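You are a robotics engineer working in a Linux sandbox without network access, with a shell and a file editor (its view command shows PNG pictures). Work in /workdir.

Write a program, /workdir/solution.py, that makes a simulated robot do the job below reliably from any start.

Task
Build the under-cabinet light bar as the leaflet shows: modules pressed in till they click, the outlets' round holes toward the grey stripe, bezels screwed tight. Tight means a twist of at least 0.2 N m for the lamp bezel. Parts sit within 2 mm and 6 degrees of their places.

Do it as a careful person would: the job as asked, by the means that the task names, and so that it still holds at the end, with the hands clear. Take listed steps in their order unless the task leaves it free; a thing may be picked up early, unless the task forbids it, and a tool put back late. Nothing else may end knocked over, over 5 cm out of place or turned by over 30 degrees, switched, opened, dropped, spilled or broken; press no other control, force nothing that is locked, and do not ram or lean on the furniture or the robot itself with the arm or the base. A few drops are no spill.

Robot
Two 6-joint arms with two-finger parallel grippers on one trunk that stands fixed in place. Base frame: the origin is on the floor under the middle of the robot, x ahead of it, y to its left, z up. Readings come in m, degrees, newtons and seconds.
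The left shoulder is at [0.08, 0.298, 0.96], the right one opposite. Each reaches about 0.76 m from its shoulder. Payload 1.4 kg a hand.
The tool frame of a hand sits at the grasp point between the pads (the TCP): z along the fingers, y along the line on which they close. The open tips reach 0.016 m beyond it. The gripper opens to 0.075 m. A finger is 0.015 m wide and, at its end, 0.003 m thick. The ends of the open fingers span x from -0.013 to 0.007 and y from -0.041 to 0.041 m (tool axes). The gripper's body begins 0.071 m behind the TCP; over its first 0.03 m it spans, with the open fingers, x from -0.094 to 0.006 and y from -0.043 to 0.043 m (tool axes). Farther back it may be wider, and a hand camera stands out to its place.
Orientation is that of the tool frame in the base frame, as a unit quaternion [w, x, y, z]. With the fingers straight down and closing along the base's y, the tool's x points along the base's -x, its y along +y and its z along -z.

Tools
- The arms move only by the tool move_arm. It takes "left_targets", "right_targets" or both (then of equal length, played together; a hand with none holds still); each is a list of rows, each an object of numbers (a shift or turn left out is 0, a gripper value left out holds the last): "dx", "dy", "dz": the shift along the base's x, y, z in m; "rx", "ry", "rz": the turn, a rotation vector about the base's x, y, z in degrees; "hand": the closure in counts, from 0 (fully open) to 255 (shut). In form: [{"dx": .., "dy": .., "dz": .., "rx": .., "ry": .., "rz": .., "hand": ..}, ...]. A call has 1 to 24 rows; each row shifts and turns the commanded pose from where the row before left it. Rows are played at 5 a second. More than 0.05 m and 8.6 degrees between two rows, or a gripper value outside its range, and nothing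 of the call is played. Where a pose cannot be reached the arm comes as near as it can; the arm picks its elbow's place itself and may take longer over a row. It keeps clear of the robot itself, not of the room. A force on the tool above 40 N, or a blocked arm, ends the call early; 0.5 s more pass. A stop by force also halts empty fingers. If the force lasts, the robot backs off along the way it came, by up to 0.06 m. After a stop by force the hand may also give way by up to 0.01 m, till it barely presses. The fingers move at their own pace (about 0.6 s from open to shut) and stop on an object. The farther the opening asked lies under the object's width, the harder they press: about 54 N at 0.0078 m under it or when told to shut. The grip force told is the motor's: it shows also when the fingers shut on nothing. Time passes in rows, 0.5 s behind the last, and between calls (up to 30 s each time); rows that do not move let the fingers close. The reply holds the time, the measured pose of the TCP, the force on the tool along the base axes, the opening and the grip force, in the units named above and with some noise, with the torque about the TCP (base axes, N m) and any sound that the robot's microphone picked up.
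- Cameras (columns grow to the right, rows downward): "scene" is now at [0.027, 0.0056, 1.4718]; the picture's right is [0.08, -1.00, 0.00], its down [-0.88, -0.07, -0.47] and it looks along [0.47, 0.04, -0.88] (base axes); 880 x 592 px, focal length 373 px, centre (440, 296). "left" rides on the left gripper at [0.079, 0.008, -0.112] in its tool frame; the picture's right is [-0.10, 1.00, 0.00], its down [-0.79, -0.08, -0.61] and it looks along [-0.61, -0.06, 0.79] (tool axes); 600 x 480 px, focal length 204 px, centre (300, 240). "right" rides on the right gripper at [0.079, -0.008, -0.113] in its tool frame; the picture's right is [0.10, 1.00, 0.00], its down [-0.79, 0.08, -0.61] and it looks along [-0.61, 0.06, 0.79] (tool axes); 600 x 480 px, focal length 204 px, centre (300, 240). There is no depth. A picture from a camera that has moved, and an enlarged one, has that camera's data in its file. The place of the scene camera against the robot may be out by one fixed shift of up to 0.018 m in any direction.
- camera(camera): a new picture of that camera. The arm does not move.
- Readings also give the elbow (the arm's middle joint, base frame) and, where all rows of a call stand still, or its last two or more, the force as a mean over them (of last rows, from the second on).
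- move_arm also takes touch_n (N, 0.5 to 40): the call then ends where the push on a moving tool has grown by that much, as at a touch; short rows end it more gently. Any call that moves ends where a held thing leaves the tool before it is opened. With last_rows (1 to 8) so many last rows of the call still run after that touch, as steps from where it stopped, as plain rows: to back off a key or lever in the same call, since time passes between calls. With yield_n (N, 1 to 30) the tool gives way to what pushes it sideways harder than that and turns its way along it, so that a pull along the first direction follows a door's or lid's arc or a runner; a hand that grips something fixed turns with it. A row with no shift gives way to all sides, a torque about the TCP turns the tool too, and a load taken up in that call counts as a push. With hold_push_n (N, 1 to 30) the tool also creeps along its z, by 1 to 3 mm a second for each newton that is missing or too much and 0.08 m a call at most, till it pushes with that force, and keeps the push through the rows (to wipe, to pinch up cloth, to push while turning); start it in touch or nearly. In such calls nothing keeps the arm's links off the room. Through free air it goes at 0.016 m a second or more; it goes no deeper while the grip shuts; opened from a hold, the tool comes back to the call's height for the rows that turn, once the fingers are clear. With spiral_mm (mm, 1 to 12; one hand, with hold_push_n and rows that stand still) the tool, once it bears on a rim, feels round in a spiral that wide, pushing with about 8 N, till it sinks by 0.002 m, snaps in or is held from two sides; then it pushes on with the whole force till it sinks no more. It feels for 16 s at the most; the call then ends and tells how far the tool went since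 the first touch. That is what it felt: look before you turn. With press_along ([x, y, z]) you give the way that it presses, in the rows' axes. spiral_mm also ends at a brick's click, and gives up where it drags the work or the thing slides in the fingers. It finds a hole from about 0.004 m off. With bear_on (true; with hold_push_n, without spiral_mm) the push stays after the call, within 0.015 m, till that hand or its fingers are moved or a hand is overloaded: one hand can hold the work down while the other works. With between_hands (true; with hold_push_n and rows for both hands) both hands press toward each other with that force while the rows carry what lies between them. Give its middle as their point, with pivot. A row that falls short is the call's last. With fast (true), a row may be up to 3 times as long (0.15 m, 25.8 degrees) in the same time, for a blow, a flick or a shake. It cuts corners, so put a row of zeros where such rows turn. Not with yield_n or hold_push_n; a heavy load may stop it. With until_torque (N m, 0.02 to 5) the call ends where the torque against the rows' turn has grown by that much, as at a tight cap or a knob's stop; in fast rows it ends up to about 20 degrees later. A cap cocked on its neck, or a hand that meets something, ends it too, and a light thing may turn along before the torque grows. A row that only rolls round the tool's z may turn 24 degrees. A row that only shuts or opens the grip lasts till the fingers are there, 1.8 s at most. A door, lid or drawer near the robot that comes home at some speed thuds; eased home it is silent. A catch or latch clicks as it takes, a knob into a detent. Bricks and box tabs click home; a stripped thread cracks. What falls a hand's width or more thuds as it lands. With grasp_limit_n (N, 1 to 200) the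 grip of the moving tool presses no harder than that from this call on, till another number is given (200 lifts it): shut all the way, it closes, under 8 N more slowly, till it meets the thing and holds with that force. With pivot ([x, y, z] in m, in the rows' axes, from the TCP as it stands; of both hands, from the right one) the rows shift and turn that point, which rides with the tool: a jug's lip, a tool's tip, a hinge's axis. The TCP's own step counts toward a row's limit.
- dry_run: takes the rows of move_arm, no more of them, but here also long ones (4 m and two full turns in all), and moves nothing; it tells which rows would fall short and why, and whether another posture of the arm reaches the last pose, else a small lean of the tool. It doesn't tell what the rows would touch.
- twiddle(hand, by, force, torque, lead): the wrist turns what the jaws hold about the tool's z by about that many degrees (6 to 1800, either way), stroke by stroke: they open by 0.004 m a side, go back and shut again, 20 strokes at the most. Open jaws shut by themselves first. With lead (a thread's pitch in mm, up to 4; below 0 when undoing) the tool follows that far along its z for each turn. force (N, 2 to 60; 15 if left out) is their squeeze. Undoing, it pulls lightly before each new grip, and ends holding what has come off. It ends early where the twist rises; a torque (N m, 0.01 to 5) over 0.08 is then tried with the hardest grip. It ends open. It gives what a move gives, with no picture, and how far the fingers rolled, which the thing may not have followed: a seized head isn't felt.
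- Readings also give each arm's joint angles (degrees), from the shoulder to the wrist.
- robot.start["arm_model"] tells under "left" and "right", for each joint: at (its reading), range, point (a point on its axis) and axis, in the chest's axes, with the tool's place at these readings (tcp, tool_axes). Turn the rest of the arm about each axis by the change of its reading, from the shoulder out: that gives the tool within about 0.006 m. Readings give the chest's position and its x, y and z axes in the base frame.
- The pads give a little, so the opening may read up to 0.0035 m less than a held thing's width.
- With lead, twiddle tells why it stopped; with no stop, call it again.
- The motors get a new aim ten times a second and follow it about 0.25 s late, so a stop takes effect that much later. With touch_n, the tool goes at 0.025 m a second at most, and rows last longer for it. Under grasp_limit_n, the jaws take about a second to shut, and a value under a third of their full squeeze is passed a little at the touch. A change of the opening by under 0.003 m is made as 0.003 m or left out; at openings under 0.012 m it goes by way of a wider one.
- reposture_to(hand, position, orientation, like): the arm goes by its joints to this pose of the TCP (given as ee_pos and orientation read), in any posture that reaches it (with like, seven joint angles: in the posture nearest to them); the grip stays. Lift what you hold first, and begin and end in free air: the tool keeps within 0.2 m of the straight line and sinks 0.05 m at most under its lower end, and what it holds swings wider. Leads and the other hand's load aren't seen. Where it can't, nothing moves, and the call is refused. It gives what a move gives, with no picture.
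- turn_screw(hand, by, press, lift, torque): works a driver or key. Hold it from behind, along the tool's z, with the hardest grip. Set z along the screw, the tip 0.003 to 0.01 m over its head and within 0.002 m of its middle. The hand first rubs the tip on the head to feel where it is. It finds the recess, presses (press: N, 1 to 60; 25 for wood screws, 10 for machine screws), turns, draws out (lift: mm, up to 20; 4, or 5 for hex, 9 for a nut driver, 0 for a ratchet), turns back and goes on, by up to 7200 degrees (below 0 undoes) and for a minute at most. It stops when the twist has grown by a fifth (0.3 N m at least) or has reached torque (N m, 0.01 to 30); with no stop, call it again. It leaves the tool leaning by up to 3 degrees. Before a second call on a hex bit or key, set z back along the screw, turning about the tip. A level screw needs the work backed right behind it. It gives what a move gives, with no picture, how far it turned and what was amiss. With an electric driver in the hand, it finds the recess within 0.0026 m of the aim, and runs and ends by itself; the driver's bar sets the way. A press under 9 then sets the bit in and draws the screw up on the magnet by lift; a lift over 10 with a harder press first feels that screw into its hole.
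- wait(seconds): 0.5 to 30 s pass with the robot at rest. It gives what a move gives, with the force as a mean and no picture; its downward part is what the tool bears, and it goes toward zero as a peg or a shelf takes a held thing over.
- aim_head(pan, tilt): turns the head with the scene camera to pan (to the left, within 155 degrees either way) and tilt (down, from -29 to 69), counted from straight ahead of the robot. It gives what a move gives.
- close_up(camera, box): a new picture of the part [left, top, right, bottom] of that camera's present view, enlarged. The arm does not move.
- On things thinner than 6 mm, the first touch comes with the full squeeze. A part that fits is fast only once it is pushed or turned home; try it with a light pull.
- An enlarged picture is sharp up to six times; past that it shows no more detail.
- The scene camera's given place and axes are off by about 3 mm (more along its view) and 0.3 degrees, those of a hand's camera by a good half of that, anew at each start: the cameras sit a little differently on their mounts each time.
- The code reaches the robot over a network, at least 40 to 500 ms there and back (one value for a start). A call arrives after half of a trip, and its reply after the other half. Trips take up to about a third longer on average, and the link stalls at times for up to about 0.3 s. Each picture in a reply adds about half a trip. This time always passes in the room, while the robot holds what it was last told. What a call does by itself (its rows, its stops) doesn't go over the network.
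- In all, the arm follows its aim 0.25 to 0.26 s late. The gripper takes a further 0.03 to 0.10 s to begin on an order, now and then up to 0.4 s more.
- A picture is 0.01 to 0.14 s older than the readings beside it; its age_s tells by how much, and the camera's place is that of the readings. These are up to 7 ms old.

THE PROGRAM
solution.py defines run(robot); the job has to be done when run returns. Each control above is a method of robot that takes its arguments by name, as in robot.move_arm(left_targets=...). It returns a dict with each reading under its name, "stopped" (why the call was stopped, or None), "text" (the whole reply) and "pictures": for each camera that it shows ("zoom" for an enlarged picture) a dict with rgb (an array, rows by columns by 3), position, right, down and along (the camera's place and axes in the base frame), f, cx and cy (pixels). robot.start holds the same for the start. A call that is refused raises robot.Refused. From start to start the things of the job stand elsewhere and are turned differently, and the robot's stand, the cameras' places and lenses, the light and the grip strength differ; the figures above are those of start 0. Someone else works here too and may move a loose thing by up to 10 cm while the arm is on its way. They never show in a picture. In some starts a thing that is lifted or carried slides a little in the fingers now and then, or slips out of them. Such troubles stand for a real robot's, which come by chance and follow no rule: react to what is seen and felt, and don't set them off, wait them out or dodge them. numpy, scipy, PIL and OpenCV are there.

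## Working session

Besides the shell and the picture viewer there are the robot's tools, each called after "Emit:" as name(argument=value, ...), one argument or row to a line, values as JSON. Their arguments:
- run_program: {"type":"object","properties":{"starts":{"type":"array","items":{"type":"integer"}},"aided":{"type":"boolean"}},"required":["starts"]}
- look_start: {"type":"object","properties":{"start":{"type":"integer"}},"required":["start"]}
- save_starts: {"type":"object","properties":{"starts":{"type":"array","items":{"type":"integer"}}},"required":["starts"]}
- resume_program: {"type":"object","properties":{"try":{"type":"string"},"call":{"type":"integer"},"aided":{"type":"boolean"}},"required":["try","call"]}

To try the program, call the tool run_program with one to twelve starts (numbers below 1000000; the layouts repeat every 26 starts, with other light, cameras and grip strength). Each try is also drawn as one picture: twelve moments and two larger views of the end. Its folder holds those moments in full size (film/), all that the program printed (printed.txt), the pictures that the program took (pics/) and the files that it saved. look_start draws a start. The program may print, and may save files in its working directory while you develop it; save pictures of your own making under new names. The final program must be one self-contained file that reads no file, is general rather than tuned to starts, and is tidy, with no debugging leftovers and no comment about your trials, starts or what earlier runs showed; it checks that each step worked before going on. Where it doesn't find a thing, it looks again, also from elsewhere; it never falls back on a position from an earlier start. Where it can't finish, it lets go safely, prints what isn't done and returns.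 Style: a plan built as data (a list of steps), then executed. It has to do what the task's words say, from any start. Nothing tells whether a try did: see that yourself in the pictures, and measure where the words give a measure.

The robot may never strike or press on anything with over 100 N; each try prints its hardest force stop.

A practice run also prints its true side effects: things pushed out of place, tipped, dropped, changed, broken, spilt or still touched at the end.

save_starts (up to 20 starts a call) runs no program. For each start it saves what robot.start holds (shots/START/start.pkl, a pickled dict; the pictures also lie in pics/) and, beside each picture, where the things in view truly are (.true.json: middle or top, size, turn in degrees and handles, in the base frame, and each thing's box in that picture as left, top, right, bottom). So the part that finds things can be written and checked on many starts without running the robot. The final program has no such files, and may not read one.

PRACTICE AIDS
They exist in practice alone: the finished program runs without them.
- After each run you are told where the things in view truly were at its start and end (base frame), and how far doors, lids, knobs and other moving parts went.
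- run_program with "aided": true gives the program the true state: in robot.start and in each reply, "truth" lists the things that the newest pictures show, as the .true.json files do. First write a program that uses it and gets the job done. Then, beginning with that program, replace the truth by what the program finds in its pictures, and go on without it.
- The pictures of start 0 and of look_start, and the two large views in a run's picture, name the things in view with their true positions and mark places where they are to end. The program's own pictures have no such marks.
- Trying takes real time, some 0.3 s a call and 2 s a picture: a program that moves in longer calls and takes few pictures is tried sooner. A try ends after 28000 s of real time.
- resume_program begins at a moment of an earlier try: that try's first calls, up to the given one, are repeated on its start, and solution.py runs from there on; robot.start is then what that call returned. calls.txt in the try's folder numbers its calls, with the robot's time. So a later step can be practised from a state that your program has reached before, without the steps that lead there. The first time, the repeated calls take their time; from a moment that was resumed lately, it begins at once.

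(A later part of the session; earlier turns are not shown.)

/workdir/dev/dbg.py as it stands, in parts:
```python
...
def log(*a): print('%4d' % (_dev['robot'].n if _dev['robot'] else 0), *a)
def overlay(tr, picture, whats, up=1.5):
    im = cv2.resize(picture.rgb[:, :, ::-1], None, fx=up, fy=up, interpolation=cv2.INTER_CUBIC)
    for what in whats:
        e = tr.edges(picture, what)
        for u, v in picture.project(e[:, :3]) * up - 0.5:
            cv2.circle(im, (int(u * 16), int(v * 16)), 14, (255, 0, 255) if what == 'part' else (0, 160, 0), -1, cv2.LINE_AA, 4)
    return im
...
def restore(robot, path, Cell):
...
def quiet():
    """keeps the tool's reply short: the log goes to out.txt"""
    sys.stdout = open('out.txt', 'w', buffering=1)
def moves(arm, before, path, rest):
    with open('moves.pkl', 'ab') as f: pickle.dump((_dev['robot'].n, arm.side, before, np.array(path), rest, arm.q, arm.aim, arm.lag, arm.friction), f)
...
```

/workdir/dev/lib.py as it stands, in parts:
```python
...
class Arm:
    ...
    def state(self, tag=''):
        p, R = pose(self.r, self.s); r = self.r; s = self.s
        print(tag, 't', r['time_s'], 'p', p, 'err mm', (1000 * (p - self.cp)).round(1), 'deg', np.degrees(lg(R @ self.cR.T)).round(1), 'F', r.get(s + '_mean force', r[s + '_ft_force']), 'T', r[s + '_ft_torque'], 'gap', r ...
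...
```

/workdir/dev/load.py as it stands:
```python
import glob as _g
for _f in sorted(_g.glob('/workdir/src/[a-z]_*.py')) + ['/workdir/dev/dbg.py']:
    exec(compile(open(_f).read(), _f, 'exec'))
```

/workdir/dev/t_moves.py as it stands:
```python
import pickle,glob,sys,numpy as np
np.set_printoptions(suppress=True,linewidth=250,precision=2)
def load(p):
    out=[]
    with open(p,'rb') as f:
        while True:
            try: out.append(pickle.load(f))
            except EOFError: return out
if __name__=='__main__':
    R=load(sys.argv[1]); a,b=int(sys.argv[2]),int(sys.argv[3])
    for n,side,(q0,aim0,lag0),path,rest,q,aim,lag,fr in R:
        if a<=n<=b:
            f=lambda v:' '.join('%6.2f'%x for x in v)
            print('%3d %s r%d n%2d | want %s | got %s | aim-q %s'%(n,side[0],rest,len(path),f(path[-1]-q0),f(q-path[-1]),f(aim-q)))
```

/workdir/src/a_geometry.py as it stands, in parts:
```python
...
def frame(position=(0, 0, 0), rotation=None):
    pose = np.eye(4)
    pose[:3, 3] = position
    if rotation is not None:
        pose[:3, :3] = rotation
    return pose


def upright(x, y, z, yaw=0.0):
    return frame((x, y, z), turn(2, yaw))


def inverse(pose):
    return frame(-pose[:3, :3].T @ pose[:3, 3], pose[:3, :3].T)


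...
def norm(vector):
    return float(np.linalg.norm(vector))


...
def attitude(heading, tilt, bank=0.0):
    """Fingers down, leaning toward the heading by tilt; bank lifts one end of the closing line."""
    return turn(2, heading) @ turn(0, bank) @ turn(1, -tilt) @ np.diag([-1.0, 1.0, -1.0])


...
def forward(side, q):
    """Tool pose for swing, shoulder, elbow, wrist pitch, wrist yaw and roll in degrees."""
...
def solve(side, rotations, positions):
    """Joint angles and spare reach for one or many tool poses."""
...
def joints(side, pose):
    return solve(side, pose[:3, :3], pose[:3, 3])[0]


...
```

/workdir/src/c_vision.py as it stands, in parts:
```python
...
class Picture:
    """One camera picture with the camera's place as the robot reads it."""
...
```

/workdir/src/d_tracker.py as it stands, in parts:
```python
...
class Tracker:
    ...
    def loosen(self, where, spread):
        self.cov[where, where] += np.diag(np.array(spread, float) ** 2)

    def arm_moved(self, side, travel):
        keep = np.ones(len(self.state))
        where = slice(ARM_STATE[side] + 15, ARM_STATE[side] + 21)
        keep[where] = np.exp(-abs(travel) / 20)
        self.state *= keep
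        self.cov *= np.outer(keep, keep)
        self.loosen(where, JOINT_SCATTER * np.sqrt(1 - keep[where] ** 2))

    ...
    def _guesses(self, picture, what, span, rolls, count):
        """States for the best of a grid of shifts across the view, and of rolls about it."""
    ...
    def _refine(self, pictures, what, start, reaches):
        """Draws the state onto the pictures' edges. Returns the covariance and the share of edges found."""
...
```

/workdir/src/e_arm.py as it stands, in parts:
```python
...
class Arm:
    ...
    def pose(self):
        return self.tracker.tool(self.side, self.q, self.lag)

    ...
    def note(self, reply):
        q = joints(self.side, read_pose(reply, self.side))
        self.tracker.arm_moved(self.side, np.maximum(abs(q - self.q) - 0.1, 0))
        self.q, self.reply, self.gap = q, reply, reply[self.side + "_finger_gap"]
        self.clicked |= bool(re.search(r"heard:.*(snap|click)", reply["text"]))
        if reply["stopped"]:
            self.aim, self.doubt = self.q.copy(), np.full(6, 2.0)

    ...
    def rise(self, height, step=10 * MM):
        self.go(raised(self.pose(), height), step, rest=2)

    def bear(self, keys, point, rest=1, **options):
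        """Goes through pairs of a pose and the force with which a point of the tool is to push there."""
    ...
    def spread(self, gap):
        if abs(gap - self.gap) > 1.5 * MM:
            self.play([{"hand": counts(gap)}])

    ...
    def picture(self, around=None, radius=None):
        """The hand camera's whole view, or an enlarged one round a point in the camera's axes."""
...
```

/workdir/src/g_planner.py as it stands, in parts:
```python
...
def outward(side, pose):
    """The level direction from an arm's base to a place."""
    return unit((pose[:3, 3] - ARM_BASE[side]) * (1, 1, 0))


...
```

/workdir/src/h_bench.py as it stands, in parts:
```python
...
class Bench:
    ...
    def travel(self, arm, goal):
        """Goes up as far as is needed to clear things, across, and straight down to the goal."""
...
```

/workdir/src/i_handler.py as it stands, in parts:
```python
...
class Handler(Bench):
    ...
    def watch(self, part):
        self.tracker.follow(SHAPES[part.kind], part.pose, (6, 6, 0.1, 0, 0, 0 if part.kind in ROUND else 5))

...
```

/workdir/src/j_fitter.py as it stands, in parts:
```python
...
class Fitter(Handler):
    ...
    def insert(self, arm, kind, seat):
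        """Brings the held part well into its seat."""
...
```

```bash
cd /workdir; grep -v "joints allow" runs/028_start1/out.txt | cut -c1-170 | awk '/=====/{p=1} p' | grep -v "settle\|slot contrast" | sed -n 28,175p
```

```text
  82   sunk     [-2.3  0.6  5.8 -0.2  0.6  0.3] [ 0.  0. -4.] [-3.4, 0.3, 2.3]
  85   look 0.78 [ 0.2  0.9 -1.7  0.6 -0.2  0.3] bar 0.83 [519.7  82.3   1.4]
  85   in? [-0.3  0.9  6.9  0.1  0.2  0.4]
  91   look 0.72 [-0.4  0.9 -3.4  1.9 -2.5  0.3] bar 0.85 [520.   82.3   1.4]
  91   sits [-0.4  0.9 -0.4  1.9 -2.5  0.3]
  91 CKPT 1 t=161
  91 ===== right end cover
  91 choose cover [307.7  24.2  18.2] right [ 7.1 36.   0.   0.   0. ]
  95   look 0.87 [-0.5 -1.6  0.   0.   0.   0.7] bar 0.86 [518.6  83.1   1.5]
  95   sighted cover [-0.5 -1.6  0.   0.   0.   0.7] facing 1.00
  95 choose cover [307.7  22.5  19. ] right [ 7.1 36.   0.   0.   0. ]
 100   look 0.62 [ 2.1  1.   0.   0.   0.  -0.2] bar 0.70 [518.8  83.5   1.5]
 100   sighted cover [ 2.1  1.   0.   0.   0.  -0.2] facing 0.00
 103   look 0.75 [ 2.9  1.6  0.   0.   0.  -0.3]
 107   shut 14.8
 109   look 0.79 [-1.8 -1.  -0.5 -0.7  0.7 -0.4]
 109   mount cost 1005.0 held [-1.8  0.6 -1.2 -0.7 -0.5 -0.4]
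 113   look 0.79 [-1.7 -1.1 -0.8 -0.8  0.6 -0.4]
 117   set down [ 1.4 -0.9 -1.1 -0.7 -0.4 -0.4]
 118 choose cover [416.  -97.7 -60.4] right [  0.8  36.  180.   12.    0. ]
 122   look 0.65 [-0.7  1.6  0.   0.   0.  -0.4] bar 0.93 [519.7  84.9   1.7]
 122   sighted cover [-0.7  1.6  0.   0.   0.  -0.4] facing 0.00
 125   look 0.56 [-0.8  2.1  0.   0.   0.  -0.2]
 128   shut 14.8
 130   look 0.76 [-0.8  0.1 -1.4 -0.   0.5  0.2]
 130   mount cost 0.0 held [ 1.3  0.2 -0.8  0.1  0.6  0.2]
 135   look 0.93 [-0.2  0.1 -1.  -0.4  0.1 -0. ] bar 0.91 [521.   85.2   1.8]
 140   hugged   [ 2.4 -1.1 27.9 -0.4  7.2  0.3]
 141   dipped   [-3.3  1.7 27.1  0.3 -7.1  0.4] [-0.1  1.8 -3. ] [-3.9, -3.5, 5.9]
 142   slid     [-2.1  1.4 27.4  0.1 -6.7  0.3] [ 1.5  1.8 -3. ] [-8.6, -4.3, 4.5]
 143   slid     [ 2.5  1.8 27.2 -0.  -7.5  0.2] [ 2.2  1.9 -3. ] [-9.8, -5.6, 4.2]
 144   righted  [ 2.3  1.7 28.7 -1.3 -1.3  0.3] [-0.1  1.8 -3. ] [-10.8, -5.8, 4.1]
 145   sunk     [ 2.7 -0.5 28.6 -1.5 -1.1  0.2] [ 0.  0. -4.] [-7.9, -2.7, 5.4]
 148   look 0.92 [-0.3  0.  -1.  -0.4  0.4 -0.1] bar 0.93 [521.1  84.4   1.8]
 148   in? [-3.7  0.6 30.   1.5  1.5  0.1]
 152   look 0.77 [-0.3  1.1 -0.9  1.5  0.3  0.1] bar 0.93 [521.7  85.1   1.7]
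 156   hugged   [ 6.2 -1.  27.4 -0.1  6.5  0.2]
 157   dipped   [-7.7  1.2 23.   0.  -6.   0.3] [-0.1  1.8 -3. ] [-7.8, -4.4, 2.7]
 158   slid     [-2.3  1.2 23.  -0.3 -6.6  0.3] [ 1.5  1.8 -3. ] [-9.0, -5.4, 3.4]
 159   slid     [ 0.8  1.3 20.9 -0.3 -7.2  0.2] [ 2.2  1.9 -3. ] [-7.7, -4.5, 1.8]
 160   slid     [ 1.1  1.3 20.9 -0.3 -7.2  0.2] [ 2.9  1.9 -3. ] [-6.4, -4.2, 1.4]
 161   slid     [ 1.2  1.  20.8 -0.4 -7.2  0.2] [ 3.6  1.9 -3. ] [-11.0, -5.5, 1.4]
 162   slid     [ 1.5  1.  20.8 -0.4 -7.2  0.2] [ 4.3  1.9 -3. ] [-8.9, -4.6, 1.5]
 163   righted  [ 2.9  1.2 13.5 -1.2 -1.2  0.3] [ 2.6  1.9 -3. ] [-12.4, -5.3, 0.2]
 164   sunk     [ 1.5 -0.5  9.8 -1.4 -0.6  0.2] [ 0.  0. -4.] [-7.8, -3.1, 3.9]
 167   look 0.88 [-0.5  0.2 -1.1 -0.2  0.5 -0. ] bar 0.93 [522.4  85.3   2. ]
 167   in? [-0.3  0.7  9.5 -0.   1.  -0.1]
 173   look 0.81 [-0.3 -0.3 -3.4 -0.7  0.1 -0.1] bar 0.90 [521.4  85.6   2.1]
 173   sits [-0.3 -0.3 -0.4 -0.7  0.1 -0.1]
 173 CKPT 2 t=305
 173 ===== first outlet
 173 choose outlet [ 424.1   41.9 -122.6] left [  0.9  56.  180.   12.    0. ]
 178   look 0.83 [-2.8 -1.7 -0.   0.   0.   1.9] bar 0.94 [520.4  86.7   2.3]
 178   sighted outlet [-2.8 -1.7 -0.   0.   0.   1.9] facing 0.85
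 182   look 0.82 [-2.6 -1.5 -0.   0.   0.   1.9]
 183   shut 33.9
 185   look 0.86 [-0.2 -0.3 -0.  -0.2  0.  -0.1]
 185   mount cost 0.0 held [-1.5 -0.2  0.7  0.2 -0.2 -0.2]
 190   look 0.77 [-0.2 -0.1  0.   0.1  0.1 -0.2] bar 0.86 [521.   85.9   2.2]
 193   dipped   [-4.4  5.2 20.7  4.8  5.1 -0. ] [ 0.  0. -3.] [-8.2, 2.8, 5.9]
 194   slid     [-4.2  4.  20.9  4.8  5.7 -0.1] [ 1.1 -1.2 -3. ] [-9.6, 4.4, 4.5]
 195   slid     [-3.   2.  20.7  4.8  5.5 -0. ] [ 1.6 -1.6 -3. ] [-10.0, 4.5, 3.9]
 196   slid     [-1.1  0.4 20.7  4.7  5.1 -0. ] [ 2.4 -1.9 -3. ] [-0.1, 1.0, 7.3]
 197   slid     [ 2.3 -2.  11.5  4.4  4.7 -0.2] [ 2.9 -2.3 -3. ] [-8.5, 3.9, 1.9]
 198   righted  [ 1.3  1.7  2.1  1.3  0.4 -0.1] [ 0.  0. -3.] [8.1, -2.8, 2.6]
 199   sunk     [ 1.3  1.5 -0.4  1.1 -0.1 -0.1] [ 0.  0. -4.] [2.9, -1.2, 9.2]
 202   look 0.88 [ 0.4 -0.2  0.1  0.  -1.  -0.2] bar 0.88 [521.8  88.    2.2]
 202   in? [-0.2 -0.1  1.  -1.3 -0.8 -0.2]
 203   press 8 [5.5, -2.2, 11.8] [ 0.1 -0.7 -2. ] False
 204   press 12 [2.1, -2.2, 15.4] [-0.5 -0.3 -3. ] False
 205   press 16 [3.5, -2.4, 18.6] [-1.  -0.  -4.2] False
 206   ** heard: snap
 206   press 20 [1.7, -1.3, 20.4] [-1.8  0.1 -6.2] True
 212   look 0.79 [-0.3  0.1 -0.6  0.3 -0.3 -0. ] bar 0.87 [521.3  87.2   2.2]
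 212   sits [-0.3  0.1 -0.6  0.3 -0.3 -0. ]
 212 CKPT 3 t=373
 212 ===== second outlet
 212 choose outlet [ 666.1 -217.6  -10.1] right [ 8.5 56.   0.  36.   0. ]
 217   look 0.86 [ 3.4  5.8 -0.   0.   0.  -0.7] bar 0.00 [521.2  87.    2.1]
 217   sighted outlet [ 3.4  5.8 -0.   0.   0.  -0.7] facing 0.79
 220   look 0.75 [ 3.3  7.7 -0.   0.   0.  -0.7]
 222   shut 34.2
 224   look 0.77 [-1.9 -0.3 -0.6  0.   0.4 -2.3]
 224   mount cost 1010.1 held [-2.   0.3  2.2 -1.4 -0.5 -1.9]
 228   look 0.73 [-1.7 -0.5 -0.7  0.1  0.3 -2.4]
 232   set down [-1.8  0.5  2.3  0.4  0.   0.1]
 233 choose outlet [289.5  14.2  90.1] left [  0.7  56.  180.   12.    0. ]
 240   look 0.91 [-3.4 -0.8  0.   0.   0.   2.4] bar 0.87 [520.5  87.    2.2]
 240   sighted outlet [-3.4 -0.8  0.   0.   0.   2.4] facing 0.91
 243   look 0.89 [-3.3 -0.7  0.   0.   0.   2.3]
 246   shut 34.2
 248   look 0.86 [-0.8 -0.2 -0.3 -0.1  0.2  0.1]
 248   mount cost 1.5 held [ 3.3 -0.1  0.3  0.2  0.6  0. ]
 253   look 0.82 [-0.7 -0.2 -0.2 -0.1  0.3  0. ] bar 0.84 [521.7  86.4   2. ]
 256   dipped   [-4.5  3.5 20.1  4.7  5.   0.3] [ 0.  0. -3.] [8.6, -3.2, 7.8]
 257   slid     [-4.8  1.2 20.1  4.8  5.6  0. ] [ 1.3 -1.  -3. ] [-6.5, 2.9, 5.3]
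 258   slid     [-4.4  1.7 20.1  4.9  5.5  0.2] [ 2.1 -0.9 -3. ] [-8.6, 3.9, 4.6]
 259   slid     [ 0.4 -1.8 13.8  4.3  5.   0.1] [ 2.6 -1.4 -3. ] [-4.0, 2.2, 2.0]
 260   righted  [-1.   0.6  1.2  0.8  0.9  0.4] [ 0.  0. -3.] [7.9, -3.9, 3.4]
 261   sunk     [-0.8  0.6 -0.9  0.4  0.1  0.2] [ 0.  0. -4.] [5.2, -2.9, 8.5]
 264   look 0.89 [-0.5 -0.2 -0.1 -0.1  0.2 -0.1] bar 0.85 [521.   86.6   2.1]
 264   in? [-0.4 -0.3  1.2 -0.4 -0.  -0.1]
 265   press 8 [0.4, 0.9, 8.2] [-0.1  0.7 -1.8] False
 266   press 12 [4.9, -1.8, 14.1] [ 0.2  0.8 -2.9] False
 267   press 16 [2.9, -1.7, 17.6] [-0.6  0.5 -4. ] False
 268   ** heard: snap
 268   press 20 [2.8, -0.5, 20.7] [-1.3  0.7 -6.2] True
 274   look 0.78 [-0.1  0.1 -0.2 -0.  -0.4 -0.1] bar 0.83 [520.5  86.6   2. ]
 274   sits [-0.1  0.1 -0.2 -0.  -0.4 -0.1]
 274 CKPT 4 t=489
 274 ===== USB module
 274 choose usb [ 488.4 -253.1    7.5] right [ 1.9 56.   0.  36.   0. ]
 278   look 0.82 [ 3.7  5.8 -0.   0.   0.  -0.8] bar 0.82 [520.9  86.8   2.1]
 278   sighted usb [ 3.7  5.8 -0.   0.   0.  -0.8] facing 1.00
 281   look 0.74 [ 3.8  5.9 -0.   0.   0.  -0.7]
 282   shut 33.9
 284   look 0.78 [-1.1 -0.9  0.4 -0.5  0.5 -1.5]
 284   mount cost 2.0 held [-0.2  0.5  1.3 -1.3 -0.7 -0.9]
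 289   look 0.81 [-0.4 -0.8  0.2 -0.2  0.2 -2.2] bar 0.86 [521.5  87.2   2. ]
 292   dipped   [-3.3 -5.2 20.9 -5.2  4.8 -0.3] [ 0.  0. -3.] [3.9, 4.8, 7.3]
 293   slid     [ 0.3 -0.3 18.9 -5.   4.9 -0.2] [ 0.9  1.3 -3. ] [-8.1, -6.4, 3.6]
 294   slid     [-0.3  0.7 18.9 -4.9  4.9 -0.1] [ 1.3  1.9 -3. ] [-5.8, -3.9, 5.9]
 295   slid     [ 1.4 -1.3 19.2 -4.9  4.7 -0.3] [ 2.7  1.4 -3. ] [0.0, 1.2, 5.4]
 296   slid     [-1.5  2.8 18.7 -4.6  5.   0. ] [ 0.2  3.7 -3. ] [0.9, -0.9, 7.1]
 297   slid     [ 2.2 -2.9 18.9 -5.1  4.7 -0.5] [ 4.2 -1.2 -3. ] [-0.7, 4.4, 7.5]
 298   ** heard: snap
 298   righted  [ 1.2 -2.6  1.  -0.7  0.3 -1.3] [ 2.5 -0.7 -3. ] [4.2, 7.3, 3.9]
 301   look 0.75 [ 0.1 -0.5  0.1 -0.   0.  -0.9] bar 0.80 [521.8  86.2   1.8]
 301   in? [ 0.9 -0.1 -0.2 -0.4  0.2  0.2]
 307   look 0.87 [ 0.8 -0.1 -0.4 -0.2  0.4  0.9] bar 0.83 [522.   86.5   1.8]
 307   sits [ 0.8 -0.1 -0.4 -0.2  0.4  0.9]
 307 CKPT 5 t=544
 307 ===== switch
 307 choose switch [610.1  72.  112.5] left [  4.  56. 180.  36.   0.]
 314   look 0.89 [ 1.5 -4.4 -0.1  0.   0.  -0.1] bar 0.81 [523.4  84.9   1.7]
 314   sighted switch [ 1.5 -4.4 -0.1  0.   0.  -0.1] facing 1.00
 320   look 0.75 [ 1.1 -4.4 -0.1  0.   0.  -0.1]
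 325   shut 34.2
 327   look 0.67 [-1.7 -0.2  2.5 -0.7  0.3 -0. ]
 327   mount cost 1003.4 held [ 2.8  0.2  0.5  0.5  0.1 -0.4]
 331   look 0.61 [-1.7 -1.   3.1 -0.6  1.5  2.9]
 335   set down [-2.3 -3.5  2.2 -0.2  0.4  0.7]
 336 choose switch [422.9 -91.  170.7] right [  1.4  56.  180.   27.    0. ]
 343   look 0.84 [-2.5 -2.6 -0.1  0.   0.  -3.2] bar 0.80 [523.7  85.3   1.8]
 343   sighted switch [-2.5 -2.6 -0.1  0.   0.  -3.2] facing 1.00
 346   look 0.69 [-2.5 -2.5 -0.1  0.   0.  -3.2]
 347   shut 33.9
 349   look 0.80 [ 0.6  0.3  0.2  0.6 -0.5 -1.3]
```

```bash
cd /workdir; python - <<'EOF'
import sys; sys.path.insert(0,'dev')
from t_moves import *
exec(open('/workdir/dev/load.py').read())
for n,side,(q0,aim0,lag0),path,rest,q,aim,lag,fr in load('runs/028_start2/moves.pkl'):
    if n>=126: print(n,side,len(path),'q0',q0,'aim0',aim0,'goal',path[-1],'q',q,'aim',aim, forward(side,q)[:3,3]*1000)
EOF
grep -v "joints allow" runs/028_start2/out.txt | cut -c1-200 | sed -n 1,45p | grep -v "slot contrast"
```

```text
127 left 13 q0 [-7.1 47.6 59.1 58.4 -2.5 -7.7] aim0 [-7.3 45.7 59.1 59.1 -3.1 -8.2] goal [ 6.  78.7  9.8 73.9 48.5 63.4] q [ 6.  80.7  4.8 76.4 49.  63.2] aim [ 6.3 80.3  8.5 74.9 49.2 64.1] [646.3 261.6 813.6]
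130 left 4 q0 [ 6.  80.7  4.8 76.4 49.  63.2] aim0 [ 6.3 80.8  8.1 75.4 49.4 64. ] goal [ 5.9 78.9 13.4 70.8 48.9 64.4] q [ 6.1 81.5  3.8 77.4 49.2 63.4] aim [ 6.  77.5 14.5 69.9 48.8 65. ] [644.3 261.4 811.2]
132 left 4 q0 [ 6.1 81.3  4.1 77.2 49.1 63.5] aim0 [ 6.1 81.5  3.8 77.4 49.2 63.4] goal [ 6.1 79.6 -0.2 83.2 49.1 63.5] q [ 6.2 76.8  9.8 80.3 49.3 64.1] aim [ 6.1 78.2  3.  84.1 49.  64.2] [625.7 260.4 823.9]
  22 calibrated {'left': np.int64(6), 'right': np.int64(6)} [528.3  16.4  -0.5] [ 3.8  1.4 -8.8  0.1  0.1  0.5]
  29 head: bar 0.96 [528.3  16.5  -0.5] (np.float64(0.5289985931172473), np.float64(0.01690290096089906), np.float64(-1.0))
  29 survey 18 cover(614,312) cover(352,-300) outlet(414,-32) outlet(637,-195) usb(729,-268) switch(395,-207) lamp(444,256) lamp(301,293) lamp(484,328) reflector(636,-105) reflector(412,109) reflector
  29 CKPT 0 t=36
  29 ===== left end cover
  29 choose cover [614.8 312.8  90. ] left [  9.5  75.  337.5  18.   -7. ]
  32   look 0.26 [0. 0. 0. 0. 0. 0.] bar 0.00 [528.3  16.5  -0.5]
left end cover: the cover isn't where it was
  41 head: bar 0.96 [528.3  16.6  -0.5] (np.float64(0.5289847128476547), np.float64(0.016926873275695246), np.float64(-1.0))
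  41 survey 18 cover(639,240) cover(352,-300) outlet(414,-32) outlet(637,-195) usb(729,-268) switch(396,-207) lamp(444,256) lamp(484,329) lamp(301,293) reflector(636,-105) reflector(412,109) reflector
  41 choose cover [639.5 240.5  91.8] left [ 10.   75.  187.5  18.   14. ]
  45   look 0.79 [-1.7 -1.9 -0.   0.   0.  -0.1] bar 0.86 [529.8  15.3  -0.6]
  45   sighted cover [-1.7 -1.9 -0.   0.   0.  -0.1] facing 0.00
  45   settle [-0.7 -3.6 16.9]
  46   settle [ 0.3 -6.  -0.4]
  47   settle [-0.6  0.8  0.6]
  49   look 0.80 [-1.4 -2.1 -0.   0.   0.  -0.1]
  49   settle [-2.1 -1.4  0.4]
  51   shut 15.6
  53   look 0.75 [-0.9  3.5 -0.7  7.1 -0.8 -0.3]
  53   mount cost 1005.4 held [ 2.5 -1.3 -2.5 -6.9  0.   1.9]
  54   ** stopped in row 3 (left hand): the held thing left the tool; the commanded pose is now the measured one
left end cover: the left arm was stopped: stopped in row 3 (left hand): the held thing left the tool; the commanded pose is now the measured one
  65 head: bar 0.96 [529.8  15.6  -0.6] (np.float64(0.5304027673602045), np.float64(0.015561426027505303), np.float64(-1.0))
  65 survey 18 cover(654,247) cover(352,-301) outlet(415,-33) outlet(637,-197) usb(730,-270) switch(397,-207) lamp(446,255) lamp(487,328) lamp(303,293) reflector(637,-105) reflector(356,375) reflector
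  65 choose cover [ 352.9 -301.1   86.8] right [ 7.6 36.   0.  -3.   0. ]
  70   look 0.83 [ 0.1 -0.2 -0.   0.   0.   0. ] bar 0.85 [529.6  14.9  -0.7]
  70   sighted cover [ 0.1 -0.2 -0.   0.   0.   0. ] facing -0.00
  70   settle [ 0.7  5.8 11. ]
  71   settle [-0.5  1.3  0.9]
  73   look 0.87 [-1.1  1.3 -0.   0.   0.  -0.1]
  73   settle [-0.9  4.1  0.9]
  74   settle [-1.   2.9 -1.5]
  75   settle [-0.1  0.4  0. ]
  76   shut 15.0
  78   look 0.86 [-0.6  0.1  0.   0.7  0.   0.1]
  78   mount cost 1006.4 held [-0.8  0.3  0.1  0.7 -0.2  0.1]
```

```bash
cd /workdir; grep -v "joints allow" runs/028_start1/out.txt | cut -c1-130 | awk '/===== left lamp/{p=1} p' | grep -v "settle\|slot contrast\|look \|slid" | head -50; echo; grep -v "joints allow" runs/028_start0/out.txt | cut -c1-130 | awk '/===== left lamp/{p=1} p' | grep -v "settle\|slot contrast\|look " | head -30
```

```text
 375 ===== left lamp
 375 choose lamp [480.5 362.8   0. ] left [ 0. 54. 10. 12.  0.]
 382   sighted lamp [2.  3.9 0.  0.  0.  0. ] facing 1.00
 388   shut 37.1
 390   mount cost 0.0 held [ 0.5  0.3  0.9 -0.2  0.1  0.1]
 397   dipped   [-1.4  1.6  6.8  1.2  6.7  0. ] [ 0.  0. -3.] [4.5, 0.2, 7.8]
 403   righted  [2.2 3.  3.6 0.3 0.1 0.3] [ 1.   2.4 -3. ] [5.4, -2.3, 8.7]
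 404   sunk     [ 1.6 -0.2  2.9 -0.   0.1  0. ] [ 0.  0. -4.] [4.9, -0.5, 9.9]
 405   sunk     [ 1.6 -0.2  2.9 -0.  -0.   0. ] [ 0.  0. -4.] [4.5, -0.9, 10.1]
 408   in? [ 0.2 -0.   3.5 -0.1  0.4  0.4]
 415   dipped   [-2.9  0.2  5.7  0.9  6.9 -0. ] [ 0.  0. -3.] [7.6, -1.0, 6.3]
 421   righted  [0.9 2.7 3.3 0.2 0.4 0.2] [ 1.8  1.9 -3. ] [5.1, -1.6, 6.2]
 422   sunk     [ 0.  -0.3  2.7 -0.   0.4 -0. ] [ 0.  0. -4.] [5.4, -0.5, 7.0]
 425   in? [ 0.2  0.2  3.6  0.2 -0.9  0.2]
 432   dipped   [-2.7  2.9  7.4  1.   6.4 -0.2] [ 0.  0. -3.] [6.9, -1.4, 6.8]
 438   righted  [ 0.1  2.6  4.2 -0.1  0.6 -0.1] [ 0.8  2.5 -3. ] [5.5, -3.1, 7.5]
 439   sunk     [-0.1  1.1  3.4 -0.4  0.4 -0.2] [ 0.  0. -4.] [4.7, -1.0, 8.4]
 440   sunk     [-0.1  1.2  3.4 -0.4  0.4 -0.2] [ 0.  0. -4.] [4.4, -1.0, 8.4]
 443   in? [-0.2  0.2  4.5 -0.7 -1.7  0.1]
 450   dipped   [-6.3  2.7  7.   1.1  7.2  0.3] [ 0.  0. -3.] [1.8, -0.1, 4.8]
 454   righted  [ 0.8  0.4  3.6  0.1 -0.1  0.2] [ 0.  0. -3.] [6.7, -1.0, 6.7]
 455   sunk     [ 0.6  0.7  2.9  0.1 -0.1  0.2] [ 0.  0. -4.] [1.7, -0.6, 8.3]
 458   in? [ 0.1  0.1  3.9  0.3 -1.1  0.3]
 465   dipped   [ 0.5  0.6  5.6  1.2  6.5 -0.2] [ 0.  0. -3.] [1.8, -1.0, 6.6]
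 471   righted  [ 1.3 -0.2  4.2  0.1  0.4 -0.1] [ 2.6 -0.7 -3. ] [6.2, -1.4, 8.5]
 472   sunk     [ 0.6  0.5  3.1  0.1  0.3 -0.1] [ 0.  0. -4.] [4.4, -1.6, 8.7]
 473   sunk     [ 0.6  0.5  3.1  0.1  0.3 -0.1] [ 0.  0. -4.] [3.7, -0.9, 9.1]
 476   in? [ 0.3 -0.   4.  -0.1  0.4  0. ]
 483   dipped   [-5.9  1.1  6.8  1.   6.9 -0.1] [ 0.  0. -3.] [3.3, -0.4, 5.8]
 488   righted  [ 0.7 -0.1  3.1 -0.3 -0.1  0.2] [ 0.  0. -3.] [7.1, -0.9, 7.2]
 489   sunk     [ 0.5 -0.3  2.9 -0.3 -0.2  0.2] [ 0.  0. -4.] [0.0, 0.7, 8.6]
 492   in? [ 0.4  0.2  3.8 -0.3 -0.3  0.2]
 499   dipped   [-2.   3.3  8.   0.9  6.8  0.1] [ 0.  0. -3.] [4.1, -0.8, 6.8]
 505   righted  [-1.   1.1  7.4 -0.3  0.7  0. ] [ 2.1 -1.6 -3. ] [6.7, 0.6, 8.5]
 506   sunk     [-1.7  2.6  6.7 -0.1  0.7  0.1] [ 0.  0. -4.] [6.5, -0.7, 10.5]
 509   in? [-3.3  2.5  7.4 -0.1  0.1  0.1]
 516   dipped   [-3.8 -1.8  7.3  0.7  6.8  0.3] [ 0.  0. -3.] [1.6, 1.3, 5.1]
 522   righted  [ 0.6 -1.   3.8  0.3  0.2  0. ] [ 2.5 -0.9 -3. ] [5.6, 1.0, 8.2]
 523   sunk     [0.2 0.1 2.7 0.4 0.2 0.1] [ 0.  0. -4.] [7.2, -0.8, 9.2]
 524   sunk     [0.2 0.1 2.7 0.4 0.2 0.1] [ 0.  0. -4.] [6.1, -0.9, 8.8]
 527   in? [ 0.3  0.3  3.5  0.2  1.2 -0. ]
left lamp: the lamp doesn't go into its seat
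Traceback (most recent call last):
  File "/workdir/src/j_fitter.py", line 251, in carry_out
    return self.do(step)
           ~~~~~~~^^^^^^
  File "/workdir/src/j_fitter.py", line 230, in do
    step.fit(self, arm, step.kind, seat)
    ~~~~~~~~^^^^^^^^^^^^^^^^^^^^^^^^^^^^
  File "/workdir/src/j_fitter.py", line 165, in click_in

 374 ===== left lamp
 374 choose lamp [431.8 437.4   0. ] left [ 0. 54. 20. 12.  0.]
 380   sighted lamp [-0.7  2.3  0.1  0.   0.   0. ] facing 1.00
 388   shut 37.8
 390   mount cost 0.0 held [ 2.5 -0.1  1.1  0.1  0.4 -0. ]
 398   dipped   [-2.3  2.8  6.8  0.3  6.9  0.4] [ 0.  0. -3.] [0.2, 0.2, 5.7]
 399   slid     [-0.9  0.5  5.8  0.2  6.9  0.2] [ 1.4 -0.8 -3. ] [-10.6, 0.1, 4.8]
 400   slid     [-0.2  1.   5.7  0.4  6.7  0.2] [ 2.3 -0.3 -3. ] [-7.3, 0.2, 4.0]
 401   slid     [ 3.  -0.2  4.7  0.   6.2  0.1] [ 2.8 -1.1 -3. ] [-4.8, 1.0, 5.3]
 402   righted  [2.2 1.9 3.1 0.1 0.2 0.3] [ 0.  0. -3.] [6.5, -0.3, 7.3]
 403   sunk     [ 2.2  1.9  2.6  0.3 -0.2  0.4] [ 0.  0. -4.] [2.8, 0.2, 8.4]
 406   in? [-0.   0.7  3.4  0.1  0.   0.7]
 413   dipped   [-4.8  1.1  6.5  0.3  7.2  0.2] [ 0.  0. -3.] [0.5, -1.0, 4.4]
 414   slid     [0.1 0.1 4.7 0.1 6.5 0.2] [ 1.6 -0.2 -3. ] [-9.9, 0.6, 2.6]
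 415   slid     [0.4 0.1 4.6 0.1 6.7 0.2] [ 2.3 -0.1 -3. ] [-10.8, 0.0, 2.8]
 416   slid     [0.9 0.2 4.6 0.1 6.7 0.2] [ 3.  -0.2 -3. ] [-10.8, -0.6, 3.3]
 417   slid     [ 0.8 -1.3  4.7 -0.   6.6  0.1] [ 3.7 -0.5 -3. ] [-8.8, 0.6, 3.4]
 418   slid     [1.  2.5 4.7 0.4 6.6 0.4] [ 3.4  2.8 -3. ] [-8.7, -1.5, 3.0]
 419   righted  [0.7 2.1 3.5 0.2 0.4 0.3] [ 2.1  1.7 -3. ] [5.4, -1.8, 6.9]
 420   sunk     [-0.2  1.3  2.8  0.1  0.4  0.3] [ 0.  0. -4.] [5.5, -1.0, 8.6]
 421   sunk     [-0.2  1.3  2.8  0.1  0.4  0.3] [ 0.  0. -4.] [5.2, -0.2, 8.7]
 424   in? [ 0.   0.2  3.  -0.1  0.4  0.4]
 425   press 8 [3.6, -1.1, 9.9] [-0.5 -0.1  1.3] False
 426   press 12 [3.9, -1.5, 15.5] [-0.7  0.2  0.7] False
 427   press 16 [0.7, -1.9, 15.7] [-1.4  0.4 -1.4] False
 428   ** heard: snap
 428   press 20 [0.5, -1.5, 19.2] [-1.6  0.5 -3.3] True
 434   sits [ 0.1  0.2 -0.  -0.1  0.1  0. ]
 434 CKPT 7 t=617
```

View /workdir/runs/028_start2/fits/0065_survey.jpg

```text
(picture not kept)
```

```bash
cd /workdir; cat > solution.py <<'EOF'
exec(open('/workdir/dev/load.py').read())
def run(robot):
    quiet()
    c = restore(robot, '/workdir/runs/028_start7/ck_0.pkl', Fitter)
    tr = c.tracker; arm = c.arms['left']; tip = np.array([5, 0, 15.5]) * MM
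    arm.spread(0)
    try:
      for y, tilt, slant in [(34, 30, 0), (34, 30, 0.25), (34, 42, 0), (140, 21, 0), (34, 30, 'hold')]:
        spot = tr.bar() @ upright(-20 * MM, y * MM, 0)
        o = outward('left', spot); h = math.atan2(o[1], o[0]) / DEG
        tool = lambda z: frame(spot[:3, 3] + (0, 0, z * MM) - attitude(h, tilt) @ tip, attitude(h, tilt))
        log('===', y, tilt, slant, 'r', norm((spot[:3, 3] - ARM_BASE['left'])[:2]) * 1000, joints('left', tool(0)))
        c.travel(arm, tool(10)); arm.go(tool(0), 3 * MM); arm.bear([(tool(0), 4 * DOWN)], tip); arm.lag[:] = 0
        if slant == 'hold':
            for k in range(4):
                r = arm.robot.move_arm(left_targets=[{}] * 20, hold_push_n=30, press_along=[0, 0, -1]); arm.note(r)
                log(r['left_ft_force'], (arm.pose() - tool(0))[:3, 3] * 1000, r['time_s'])
                if r['stopped']: break
            break
        for f in range(10, 40, 2):
            ok = arm.bear([(tool(0), f * (DOWN + slant * o))], tip, 1, may_stop=True)
            if not ok: break
            e = forward('left', arm.aim)[:3, 3] - forward('left', arm.q)[:3, 3]
            last = (f, arm.reply['left_ft_force'], 'err', e * 1000, round(norm(e) * 1000), 'joint', arm.aim - arm.q, 'off', (arm.pose() - tool(0))[:3, 3] * 1000, 'spare', solve('left', forward('left', arm.aim)[:3, :3], forward('left', arm.aim)[:3, 3])[1] * 1000)
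        log(*last)
        if ok: arm.bear([(tool(0), s * f * DOWN) for s in (0.6, 0.3, 0)], tip, 2)
        arm.rise(30 * MM)
        tr.loosen(BAR_STATE, (3, 3, 1)); log('bar', tr.fit([arm.picture()], 'bar', 10), tr.state[BAR_STATE])
    except Exception: print(traceback.format_exc())
EOF
```

```text
(no output)
```

Emit:
resume_program(
  try="028_start7",
  call=29,
)

```text
start 7: the program ran to its end; ended at 114 s after 62 calls; force stops 0; side effects: lb bar is still touched; picture: runs/029_start7/film.png
truly, at the start (base frame, m): reflector middle [0.476, 0.081, 0.746], turned 25.0 degrees; frosted lens middle [0.349, -0.135, 0.746], turned 8.0 degrees; reflector middle [0.425, -0.113, 0.746], turned 3.0 degrees; frosted lens middle [0.497, -0.157, 0.746], turned 99.0 degrees; reflector middle [0.428, 0.189, 0.746], turned 104.0 degrees; frosted lens middle [0.362, -0.262, 0.746], turned 127.0 degrees; end cover middle [0.452, -0.385, 0.755], turned 106.0 degrees; end cover middle [0.704, 0.297, 0.755], turned -39.0 degrees; lamp module middle [0.324, 0.057, 0.75], turned -15.0 degrees; lamp bezel middle [0.329, 0.22, 0.759], turned 154.0 degrees; lamp module middle [0.365, -0.021, 0.75], turned -160.0 degrees; lamp bezel middle [0.701, 0.186, 0.759], turned -90.0 degrees; lamp module middle [0.542, 0.246, 0.75], turned 14.0 degrees; lamp bezel middle [0.686, -0.021, 0.759], turned 90.0 degrees; outlet module middle [0.464, -0.043, 0.756], turned -128.0 degrees; outlet module middle [0.694, -0.31, 0.756], turned -16.0 degrees
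truly, at the end (base frame, m): reflector middle [0.476, 0.081, 0.746], turned 25.0 degrees; frosted lens middle [0.349, -0.135, 0.746], turned 8.0 degrees; reflector middle [0.425, -0.113, 0.746], turned 3.0 degrees; frosted lens middle [0.497, -0.157, 0.746], turned 99.0 degrees; reflector middle [0.428, 0.189, 0.746], turned 104.0 degrees; frosted lens middle [0.362, -0.262, 0.746], turned 127.0 degrees; end cover middle [0.452, -0.385, 0.755], turned 106.0 degrees; end cover middle [0.704, 0.297, 0.755], turned -39.0 degrees; lamp module middle [0.324, 0.057, 0.75], turned -15.0 degrees; lamp bezel middle [0.329, 0.22, 0.759], turned 154.0 degrees; lamp module middle [0.365, -0.021, 0.75], turned -160.0 degrees; lamp bezel middle [0.701, 0.186, 0.759], turned -90.0 degrees; lamp module middle [0.542, 0.246, 0.75], turned 14.0 degrees; lamp bezel middle [0.686, -0.021, 0.759], turned 90.0 degrees; outlet module middle [0.464, -0.043, 0.756], turned -128.0 degrees; outlet module middle [0.694, -0.31, 0.756], turned -16.0 degrees
```

```bash
cd /workdir; cat runs/029*/out.txt | cut -c1-260
```

```text
  30 === 34 30 0 r 583.1357566529667 [-29.9  62.3  42.4  45.3   0.    0. ]
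  41   ** stopped in row 2 (left hand): the arm was blocked (hand on something outside); the commanded pose is now the measured one
  41 18 [-4.5, 3.3, 21.4] err [-81.1  41.8 -99.8] 135 joint [-0.5  8.1  5.2  6.9  0.5 -0.3] off [ 0.9  5.7 -1.2] spare 42.74818413114973
  43 bar 0.9524348810872028 [585.9 -24.    0.8]
  43 === 34 30 0.25 r 582.8783736900081 [-29.9  62.2  42.5  45.3   0.    0. ]
  57   ** stopped in row 2 (left hand): the arm was blocked (hand on something outside); the commanded pose is now the measured one
  57 24 [-8.8, 4.2, 25.5] err [ -64.2   40.5 -114.1] 137 joint [ 0.2 10.2  4.2  2.3  0.1 -0. ] off [-2.6 -0.5 -1.2] spare 42.87624756480235
  59 bar 0.9467455621301775 [586.  -24.    0.8]
  59 === 34 42 0 r 582.8822143913214 [-29.9  52.4  67.3  18.2   0.    0. ]
  66   ** stopped in row 2 (left hand): the arm was blocked (hand on something outside); the commanded pose is now the measured one
  66 12 [-5.4, 2.4, 14.9] err [-66.1  40.1 -86.2] 116 joint [ 0.1  6.5  2.8  8.6  0.2 -0. ] off [-1.6  0.4  0.4] spare 94.89716252933373
  68 bar 0.9370629370629371 [584.9 -24.6   0.9]
  68 === 140 21 0 r 535.639994148675 [-20.2  59.1  46.2  53.7   0.    0. ]
  82   ** stopped in row 2 (left hand): the arm was blocked (hand on something outside); the commanded pose is now the measured one
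  82 26 [-1.6, 1.0, 27.0] err [ -85.2   34.8 -100.5] 136 joint [ 0.3 10.7  4.3  5.4  0.4 -0.2] off [-10.1   1.2  -7.7] spare 51.84360428757911
  84 bar 0.9064587973273942 [585.4 -24.9   0.6]
  84 === 34 30 hold r 582.8996453250569 [-30.   62.2  42.5  45.3  -0.    0. ]
  90 [-14.3, 7.9, 29.1] [ 5.1 -2.1 -1.6] 113.1
  91   ** stopped in row 1 (left hand): the arm was blocked (hand on something outside); the commanded pose is now the measured one
  91 [0.3, 0.2, 3.1] [ 7.2 -2.7  3.3] 113.8
```

```bash
cd /workdir; grep -v "joints allow" runs/028_start1/out.txt | cut -c1-420 | grep -v "settle\|slot contrast" | head -16; python - <<'EOF'
import json,glob
for f in sorted(glob.glob('/workdir/shots/1/pics/*scene*.true.json')):
    for t in json.load(open(f)): print(t['name'], t['centre'][:2], end='; ')
EOF
```

```text
  22 calibrated {'left': np.int64(6), 'right': np.int64(6)} [521.7  80.7   1.4] [ -4.8  -1.8 -10.2   0.1  -0.2  -1.1]
  29 head: bar 0.95 [521.7  80.3   1.3] (np.float64(0.5223465113901326), np.float64(0.08146139472505766), np.float64(1.0))
  29 survey 18 cover(628,275) cover(309,24)? outlet(666,-217) outlet(425,41) usb(488,-253) switch(611,70) lamp(483,362) lamp(381,109) lamp(360,-32) reflector(583,-196) reflector(419,272) reflector(615,223) lens(319,-200) lens(417,-186) lens(338,-131) bezel(584,399) bezel(335,271) bezel(623,156)
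  29 CKPT 0 t=43
  29 ===== left end cover
  29 choose cover [628.7 275.2   1.8] left [ 0.4 36.   0.  24.   0. ]
  33   look 0.41 [-0. -0. -0.  0.  0. -0.] bar 0.94 [519.8  81.2   1.5]
left end cover: the cover isn't where it was
  43 head: bar 0.95 [519.8  81.    1.5] (np.float64(0.5195229491450658), np.float64(0.08142711721549403), np.float64(1.0))
  43 survey 18 cover(307,24)? cover(625,276) outlet(666,-217) outlet(424,41) usb(488,-253) switch(610,71) lamp(378,109) lamp(480,362) lamp(358,-32) reflector(582,-195) reflector(417,272) reflector(613,224) lens(416,-186) lens(318,-200) lens(337,-131) bezel(582,399) bezel(332,271) bezel(621,156)
  43 choose cover [625.9 276.5   1.8] left [ 0.4 36.   0.  24.   0. ]
  47   look 0.67 [-0.3  0.9 -0.   0.   0.   1.2] bar 0.92 [519.3  81.4   1.5]
  47   sighted cover [-0.3  0.9 -0.   0.   0.   1.2] facing 0.00
  50   look 0.69 [ 0.2  1.1 -0.   0.   0.   1.1]
  54   shut 14.8
  56   look 0.64 [-1.1  0.7  0.7 -0.  -1.  -0.1]Traceback (most recent call last):
  File "<stdin>", line 3, in <module>
TypeError: string indices must be integers, not 'str'
```

```bash
cd /workdir; python - <<'EOF'
import json,glob
for f in sorted(glob.glob('/workdir/shots/1/pics/*scene*.true.json')):
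    d=json.load(open(f)); d=[v for v in d.values() if isinstance(v,list)][0]
    for t in d: print(t['name'], t['centre'][:2], end='; ')
EOF
```

```text
reflector [0.427, 0.264]; frosted lens [0.337, -0.138]; reflector [0.622, 0.212]; frosted lens [0.317, -0.206]; reflector [0.581, -0.207]; frosted lens [0.415, -0.195]; end cover [0.312, 0.017]; end cover [0.637, 0.263]; lamp module [0.361, -0.04]; lamp bezel [0.629, 0.144]; lamp module [0.384, 0.101]; lamp bezel [0.342, 0.264]; lamp module [0.493, 0.352]; lamp bezel [0.596, 0.388]; outlet module [0.428, 0.032]; outlet module [0.663, -0.23]; 
```

View /workdir/runs/028_start1/fits/0033_look.jpg

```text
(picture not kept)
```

```bash
cd /workdir; ls runs/028_start1/pics | grep "^03[23]"; cat > dev/t_refit.py <<'EOF'
import sys,json; sys.path.insert(0,'dev')
from t_moves import load
exec(open('/workdir/dev/load.py').read())
class R:
    def __init__(s): pass
def pic(d,name,side,tr,lag,gap):
    data=json.load(open(f'{d}/pics/{name}.json')); data['rgb']=cv2.imread(f'{d}/pics/{name}.png')[:,:,::-1].copy()
    p=Picture(side,data); p.hand=(joints(side,p.read@inverse(tr.mounts[side])),lag,gap); return p
d='runs/028_start1'
c=restore(R(),d+'/ck_0.pkl',Fitter); tr=c.tracker
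m=[r for r in load(d+'/moves.pkl') if r[0]<=32][-1]
tr.arm_moved('left',m[5]-c.arms['left'].q)
P=[pic(d,n,'left',tr,m[7],0.036) for n in ('032_left','033_zoom')]
part=c.parts[0]; c.watch(part)
print(tr.fit(P,'bar',8,least=.6))
s0,c0=tr.state.copy(),tr.cov.copy()
for g in tr._guesses(P[1],'part',14*MM,(-6,0,6),5):
    for reaches in [(6,4,3,2,1.2,.7,.5),(2,1.2,.7,.5),(3,2,2,1.2,1.2,.7,.5)]:
        tr.state=g; cov,sh=tr._refine(P[1:],'part',s0,reaches); print(g[PART_STATE],reaches[0],'%.2f'%sh,tr.state[PART_STATE],(tr.state-s0)[15:21]*10)
tr.state=s0
for z in (0.1,1,2):
    tr.state,tr.cov=s0.copy(),c0.copy(); tr.loosen(PART_STATE,(0,0,z,z/2,z/2,0))
    print(z,tr.fit(P[1:],'part',14,(-6,0,6),least=0.1),tr.state[PART_STATE])
    cv2.imwrite('/tmp/o%s.png'%z,overlay(tr,P[1],['part']))
EOF
python dev/t_refit.py
```

```text
032_zoom.json
032_zoom.png
033_zoom.json
033_zoom.pngTraceback (most recent call last):
  File "/workdir/dev/t_refit.py", line 13, in <module>
    P=[pic(d,n,'left',tr,m[7],0.036) for n in ('032_left','033_zoom')]
       ~~~^^^^^^^^^^^^^^^^^^^^^^^^^^
  File "/workdir/dev/t_refit.py", line 7, in pic
    data=json.load(open(f'{d}/pics/{name}.json')); data['rgb']=cv2.imread(f'{d}/pics/{name}.png')[:,:,::-1].copy()
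                   ~~~~^^^^^^^^^^^^^^^^^^^^^^^^^
FileNotFoundError: [Errno 2] No such file or directory: 'runs/028_start1/pics/032_left.json'
```

```bash
cd /workdir; ls runs/028_start1/pics | grep png | sed -n 20,32p | tr '\n' ' '; sed -i "s/('032_left','033_zoom')/('031_left','032_zoom')/" dev/t_refit.py; python dev/t_refit.py
```

```text
033_zoom.png 034_zoom.png 035_zoom.png 036_zoom.png 041_left.png 042_zoom.png 048_scene.png 049_zoom.png 050_zoom.png 051_zoom.png 052_zoom.png 053_zoom.png 054_zoom.png Traceback (most recent call last):
  File "/workdir/dev/t_refit.py", line 13, in <module>
    P=[pic(d,n,'left',tr,m[7],0.036) for n in ('031_left','032_zoom')]
       ~~~^^^^^^^^^^^^^^^^^^^^^^^^^^
  File "/workdir/dev/t_refit.py", line 7, in pic
    data=json.load(open(f'{d}/pics/{name}.json')); data['rgb']=cv2.imread(f'{d}/pics/{name}.png')[:,:,::-1].copy()
                   ~~~~^^^^^^^^^^^^^^^^^^^^^^^^^
FileNotFoundError: [Errno 2] No such file or directory: 'runs/028_start1/pics/031_left.json'
```

```bash
cd /workdir; sed -i "s/('031_left','032_zoom')/('041_left','042_zoom')/" dev/t_refit.py; python dev/t_refit.py
```

```text
0.9420289855072463
[-2.7  1.5 -0.   0.   0.  -0. ] 6 0.41 [2.3 1.9 0.  0.  0.  1.4] [0.1 0.  0.  0.1 0.2 0.1]
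[-2.7  1.5 -0.   0.   0.  -0. ] 2 0.74 [-1.3  1.  -0.   0.   0.   1. ] [-0.2 -0.2 -0.1 -0.4 -0.3 -0.1]
[-2.7  1.5 -0.   0.   0.  -0. ] 3 0.45 [ 2.5  1.7 -0.   0.   0.   1. ] [0.1 0.  0.  0.  0.2 0.1]
[-5.5  1.5 -0.   0.   0.  -0. ] 6 0.40 [2.3 1.8 0.  0.  0.  1.3] [0.1 0.  0.  0.  0.2 0.1]
[-5.5  1.5 -0.   0.   0.  -0. ] 2 0.53 [-4.8  1.2 -0.   0.   0.   1. ] [-0.1 -0.1 -0.1 -0.2 -0.1 -0.1]
[-5.5  1.5 -0.   0.   0.  -0. ] 3 0.53 [-4.8  1.2 -0.   0.   0.   1. ] [-0.1 -0.1 -0.1 -0.2 -0.1 -0.1]
[-7.   1.5 -0.   0.   0.  -0. ] 6 0.40 [2.3 1.9 0.  0.  0.  1.4] [0.1 0.  0.  0.1 0.2 0.1]
[-7.   1.5 -0.   0.   0.  -0. ] 2 0.53 [-4.8  1.2 -0.   0.   0.   1. ] [-0.1 -0.1 -0.1 -0.2 -0.1 -0.1]
[-7.   1.5 -0.   0.   0.  -0. ] 3 0.53 [-4.8  1.2 -0.   0.   0.   1. ] [-0.1 -0.1 -0.1 -0.2 -0.1 -0.1]
[ 2.5  1.8  0.   0.   0.  -0. ] 6 0.40 [2.4 1.8 0.  0.  0.  1.3] [0.1 0.  0.  0.  0.2 0.1]
[ 2.5  1.8  0.   0.   0.  -0. ] 2 0.45 [ 3.9  1.6 -0.   0.   0.   0.9] [ 0.  -0.   0.  -0.   0.2  0. ]
[ 2.5  1.8  0.   0.   0.  -0. ] 3 0.46 [ 3.8  1.6 -0.   0.   0.   0.9] [ 0.  -0.   0.   0.   0.2  0.1]
[-10.7   1.1  -0.    0.    0.   -0. ] 6 0.45 [ 2.6  1.6 -0.   0.   0.   0.9] [ 0.  -0.   0.  -0.   0.1  0. ]
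[-10.7   1.1  -0.    0.    0.   -0. ] 2 0.39 [-9.4  1.  -0.   0.   0.   0.9] [-0.1 -0.1 -0.2 -0.2 -0.1 -0.1]
[-10.7   1.1  -0.    0.    0.   -0. ] 3 0.40 [-6.5  1.1 -0.   0.   0.   1. ] [-0.1 -0.1 -0.1 -0.2 -0.1 -0.1]
0.1 0.4111111111111111 [ 2.3  1.8  0.   0.  -0.   1.3]
1 0.6178861788617886 [-3.5  2.8  2.4 -0.  -2.4  1.5]
2 0.6336206896551724 [-3.3  1.9  2.7 -0.  -4.7  0.7]
```

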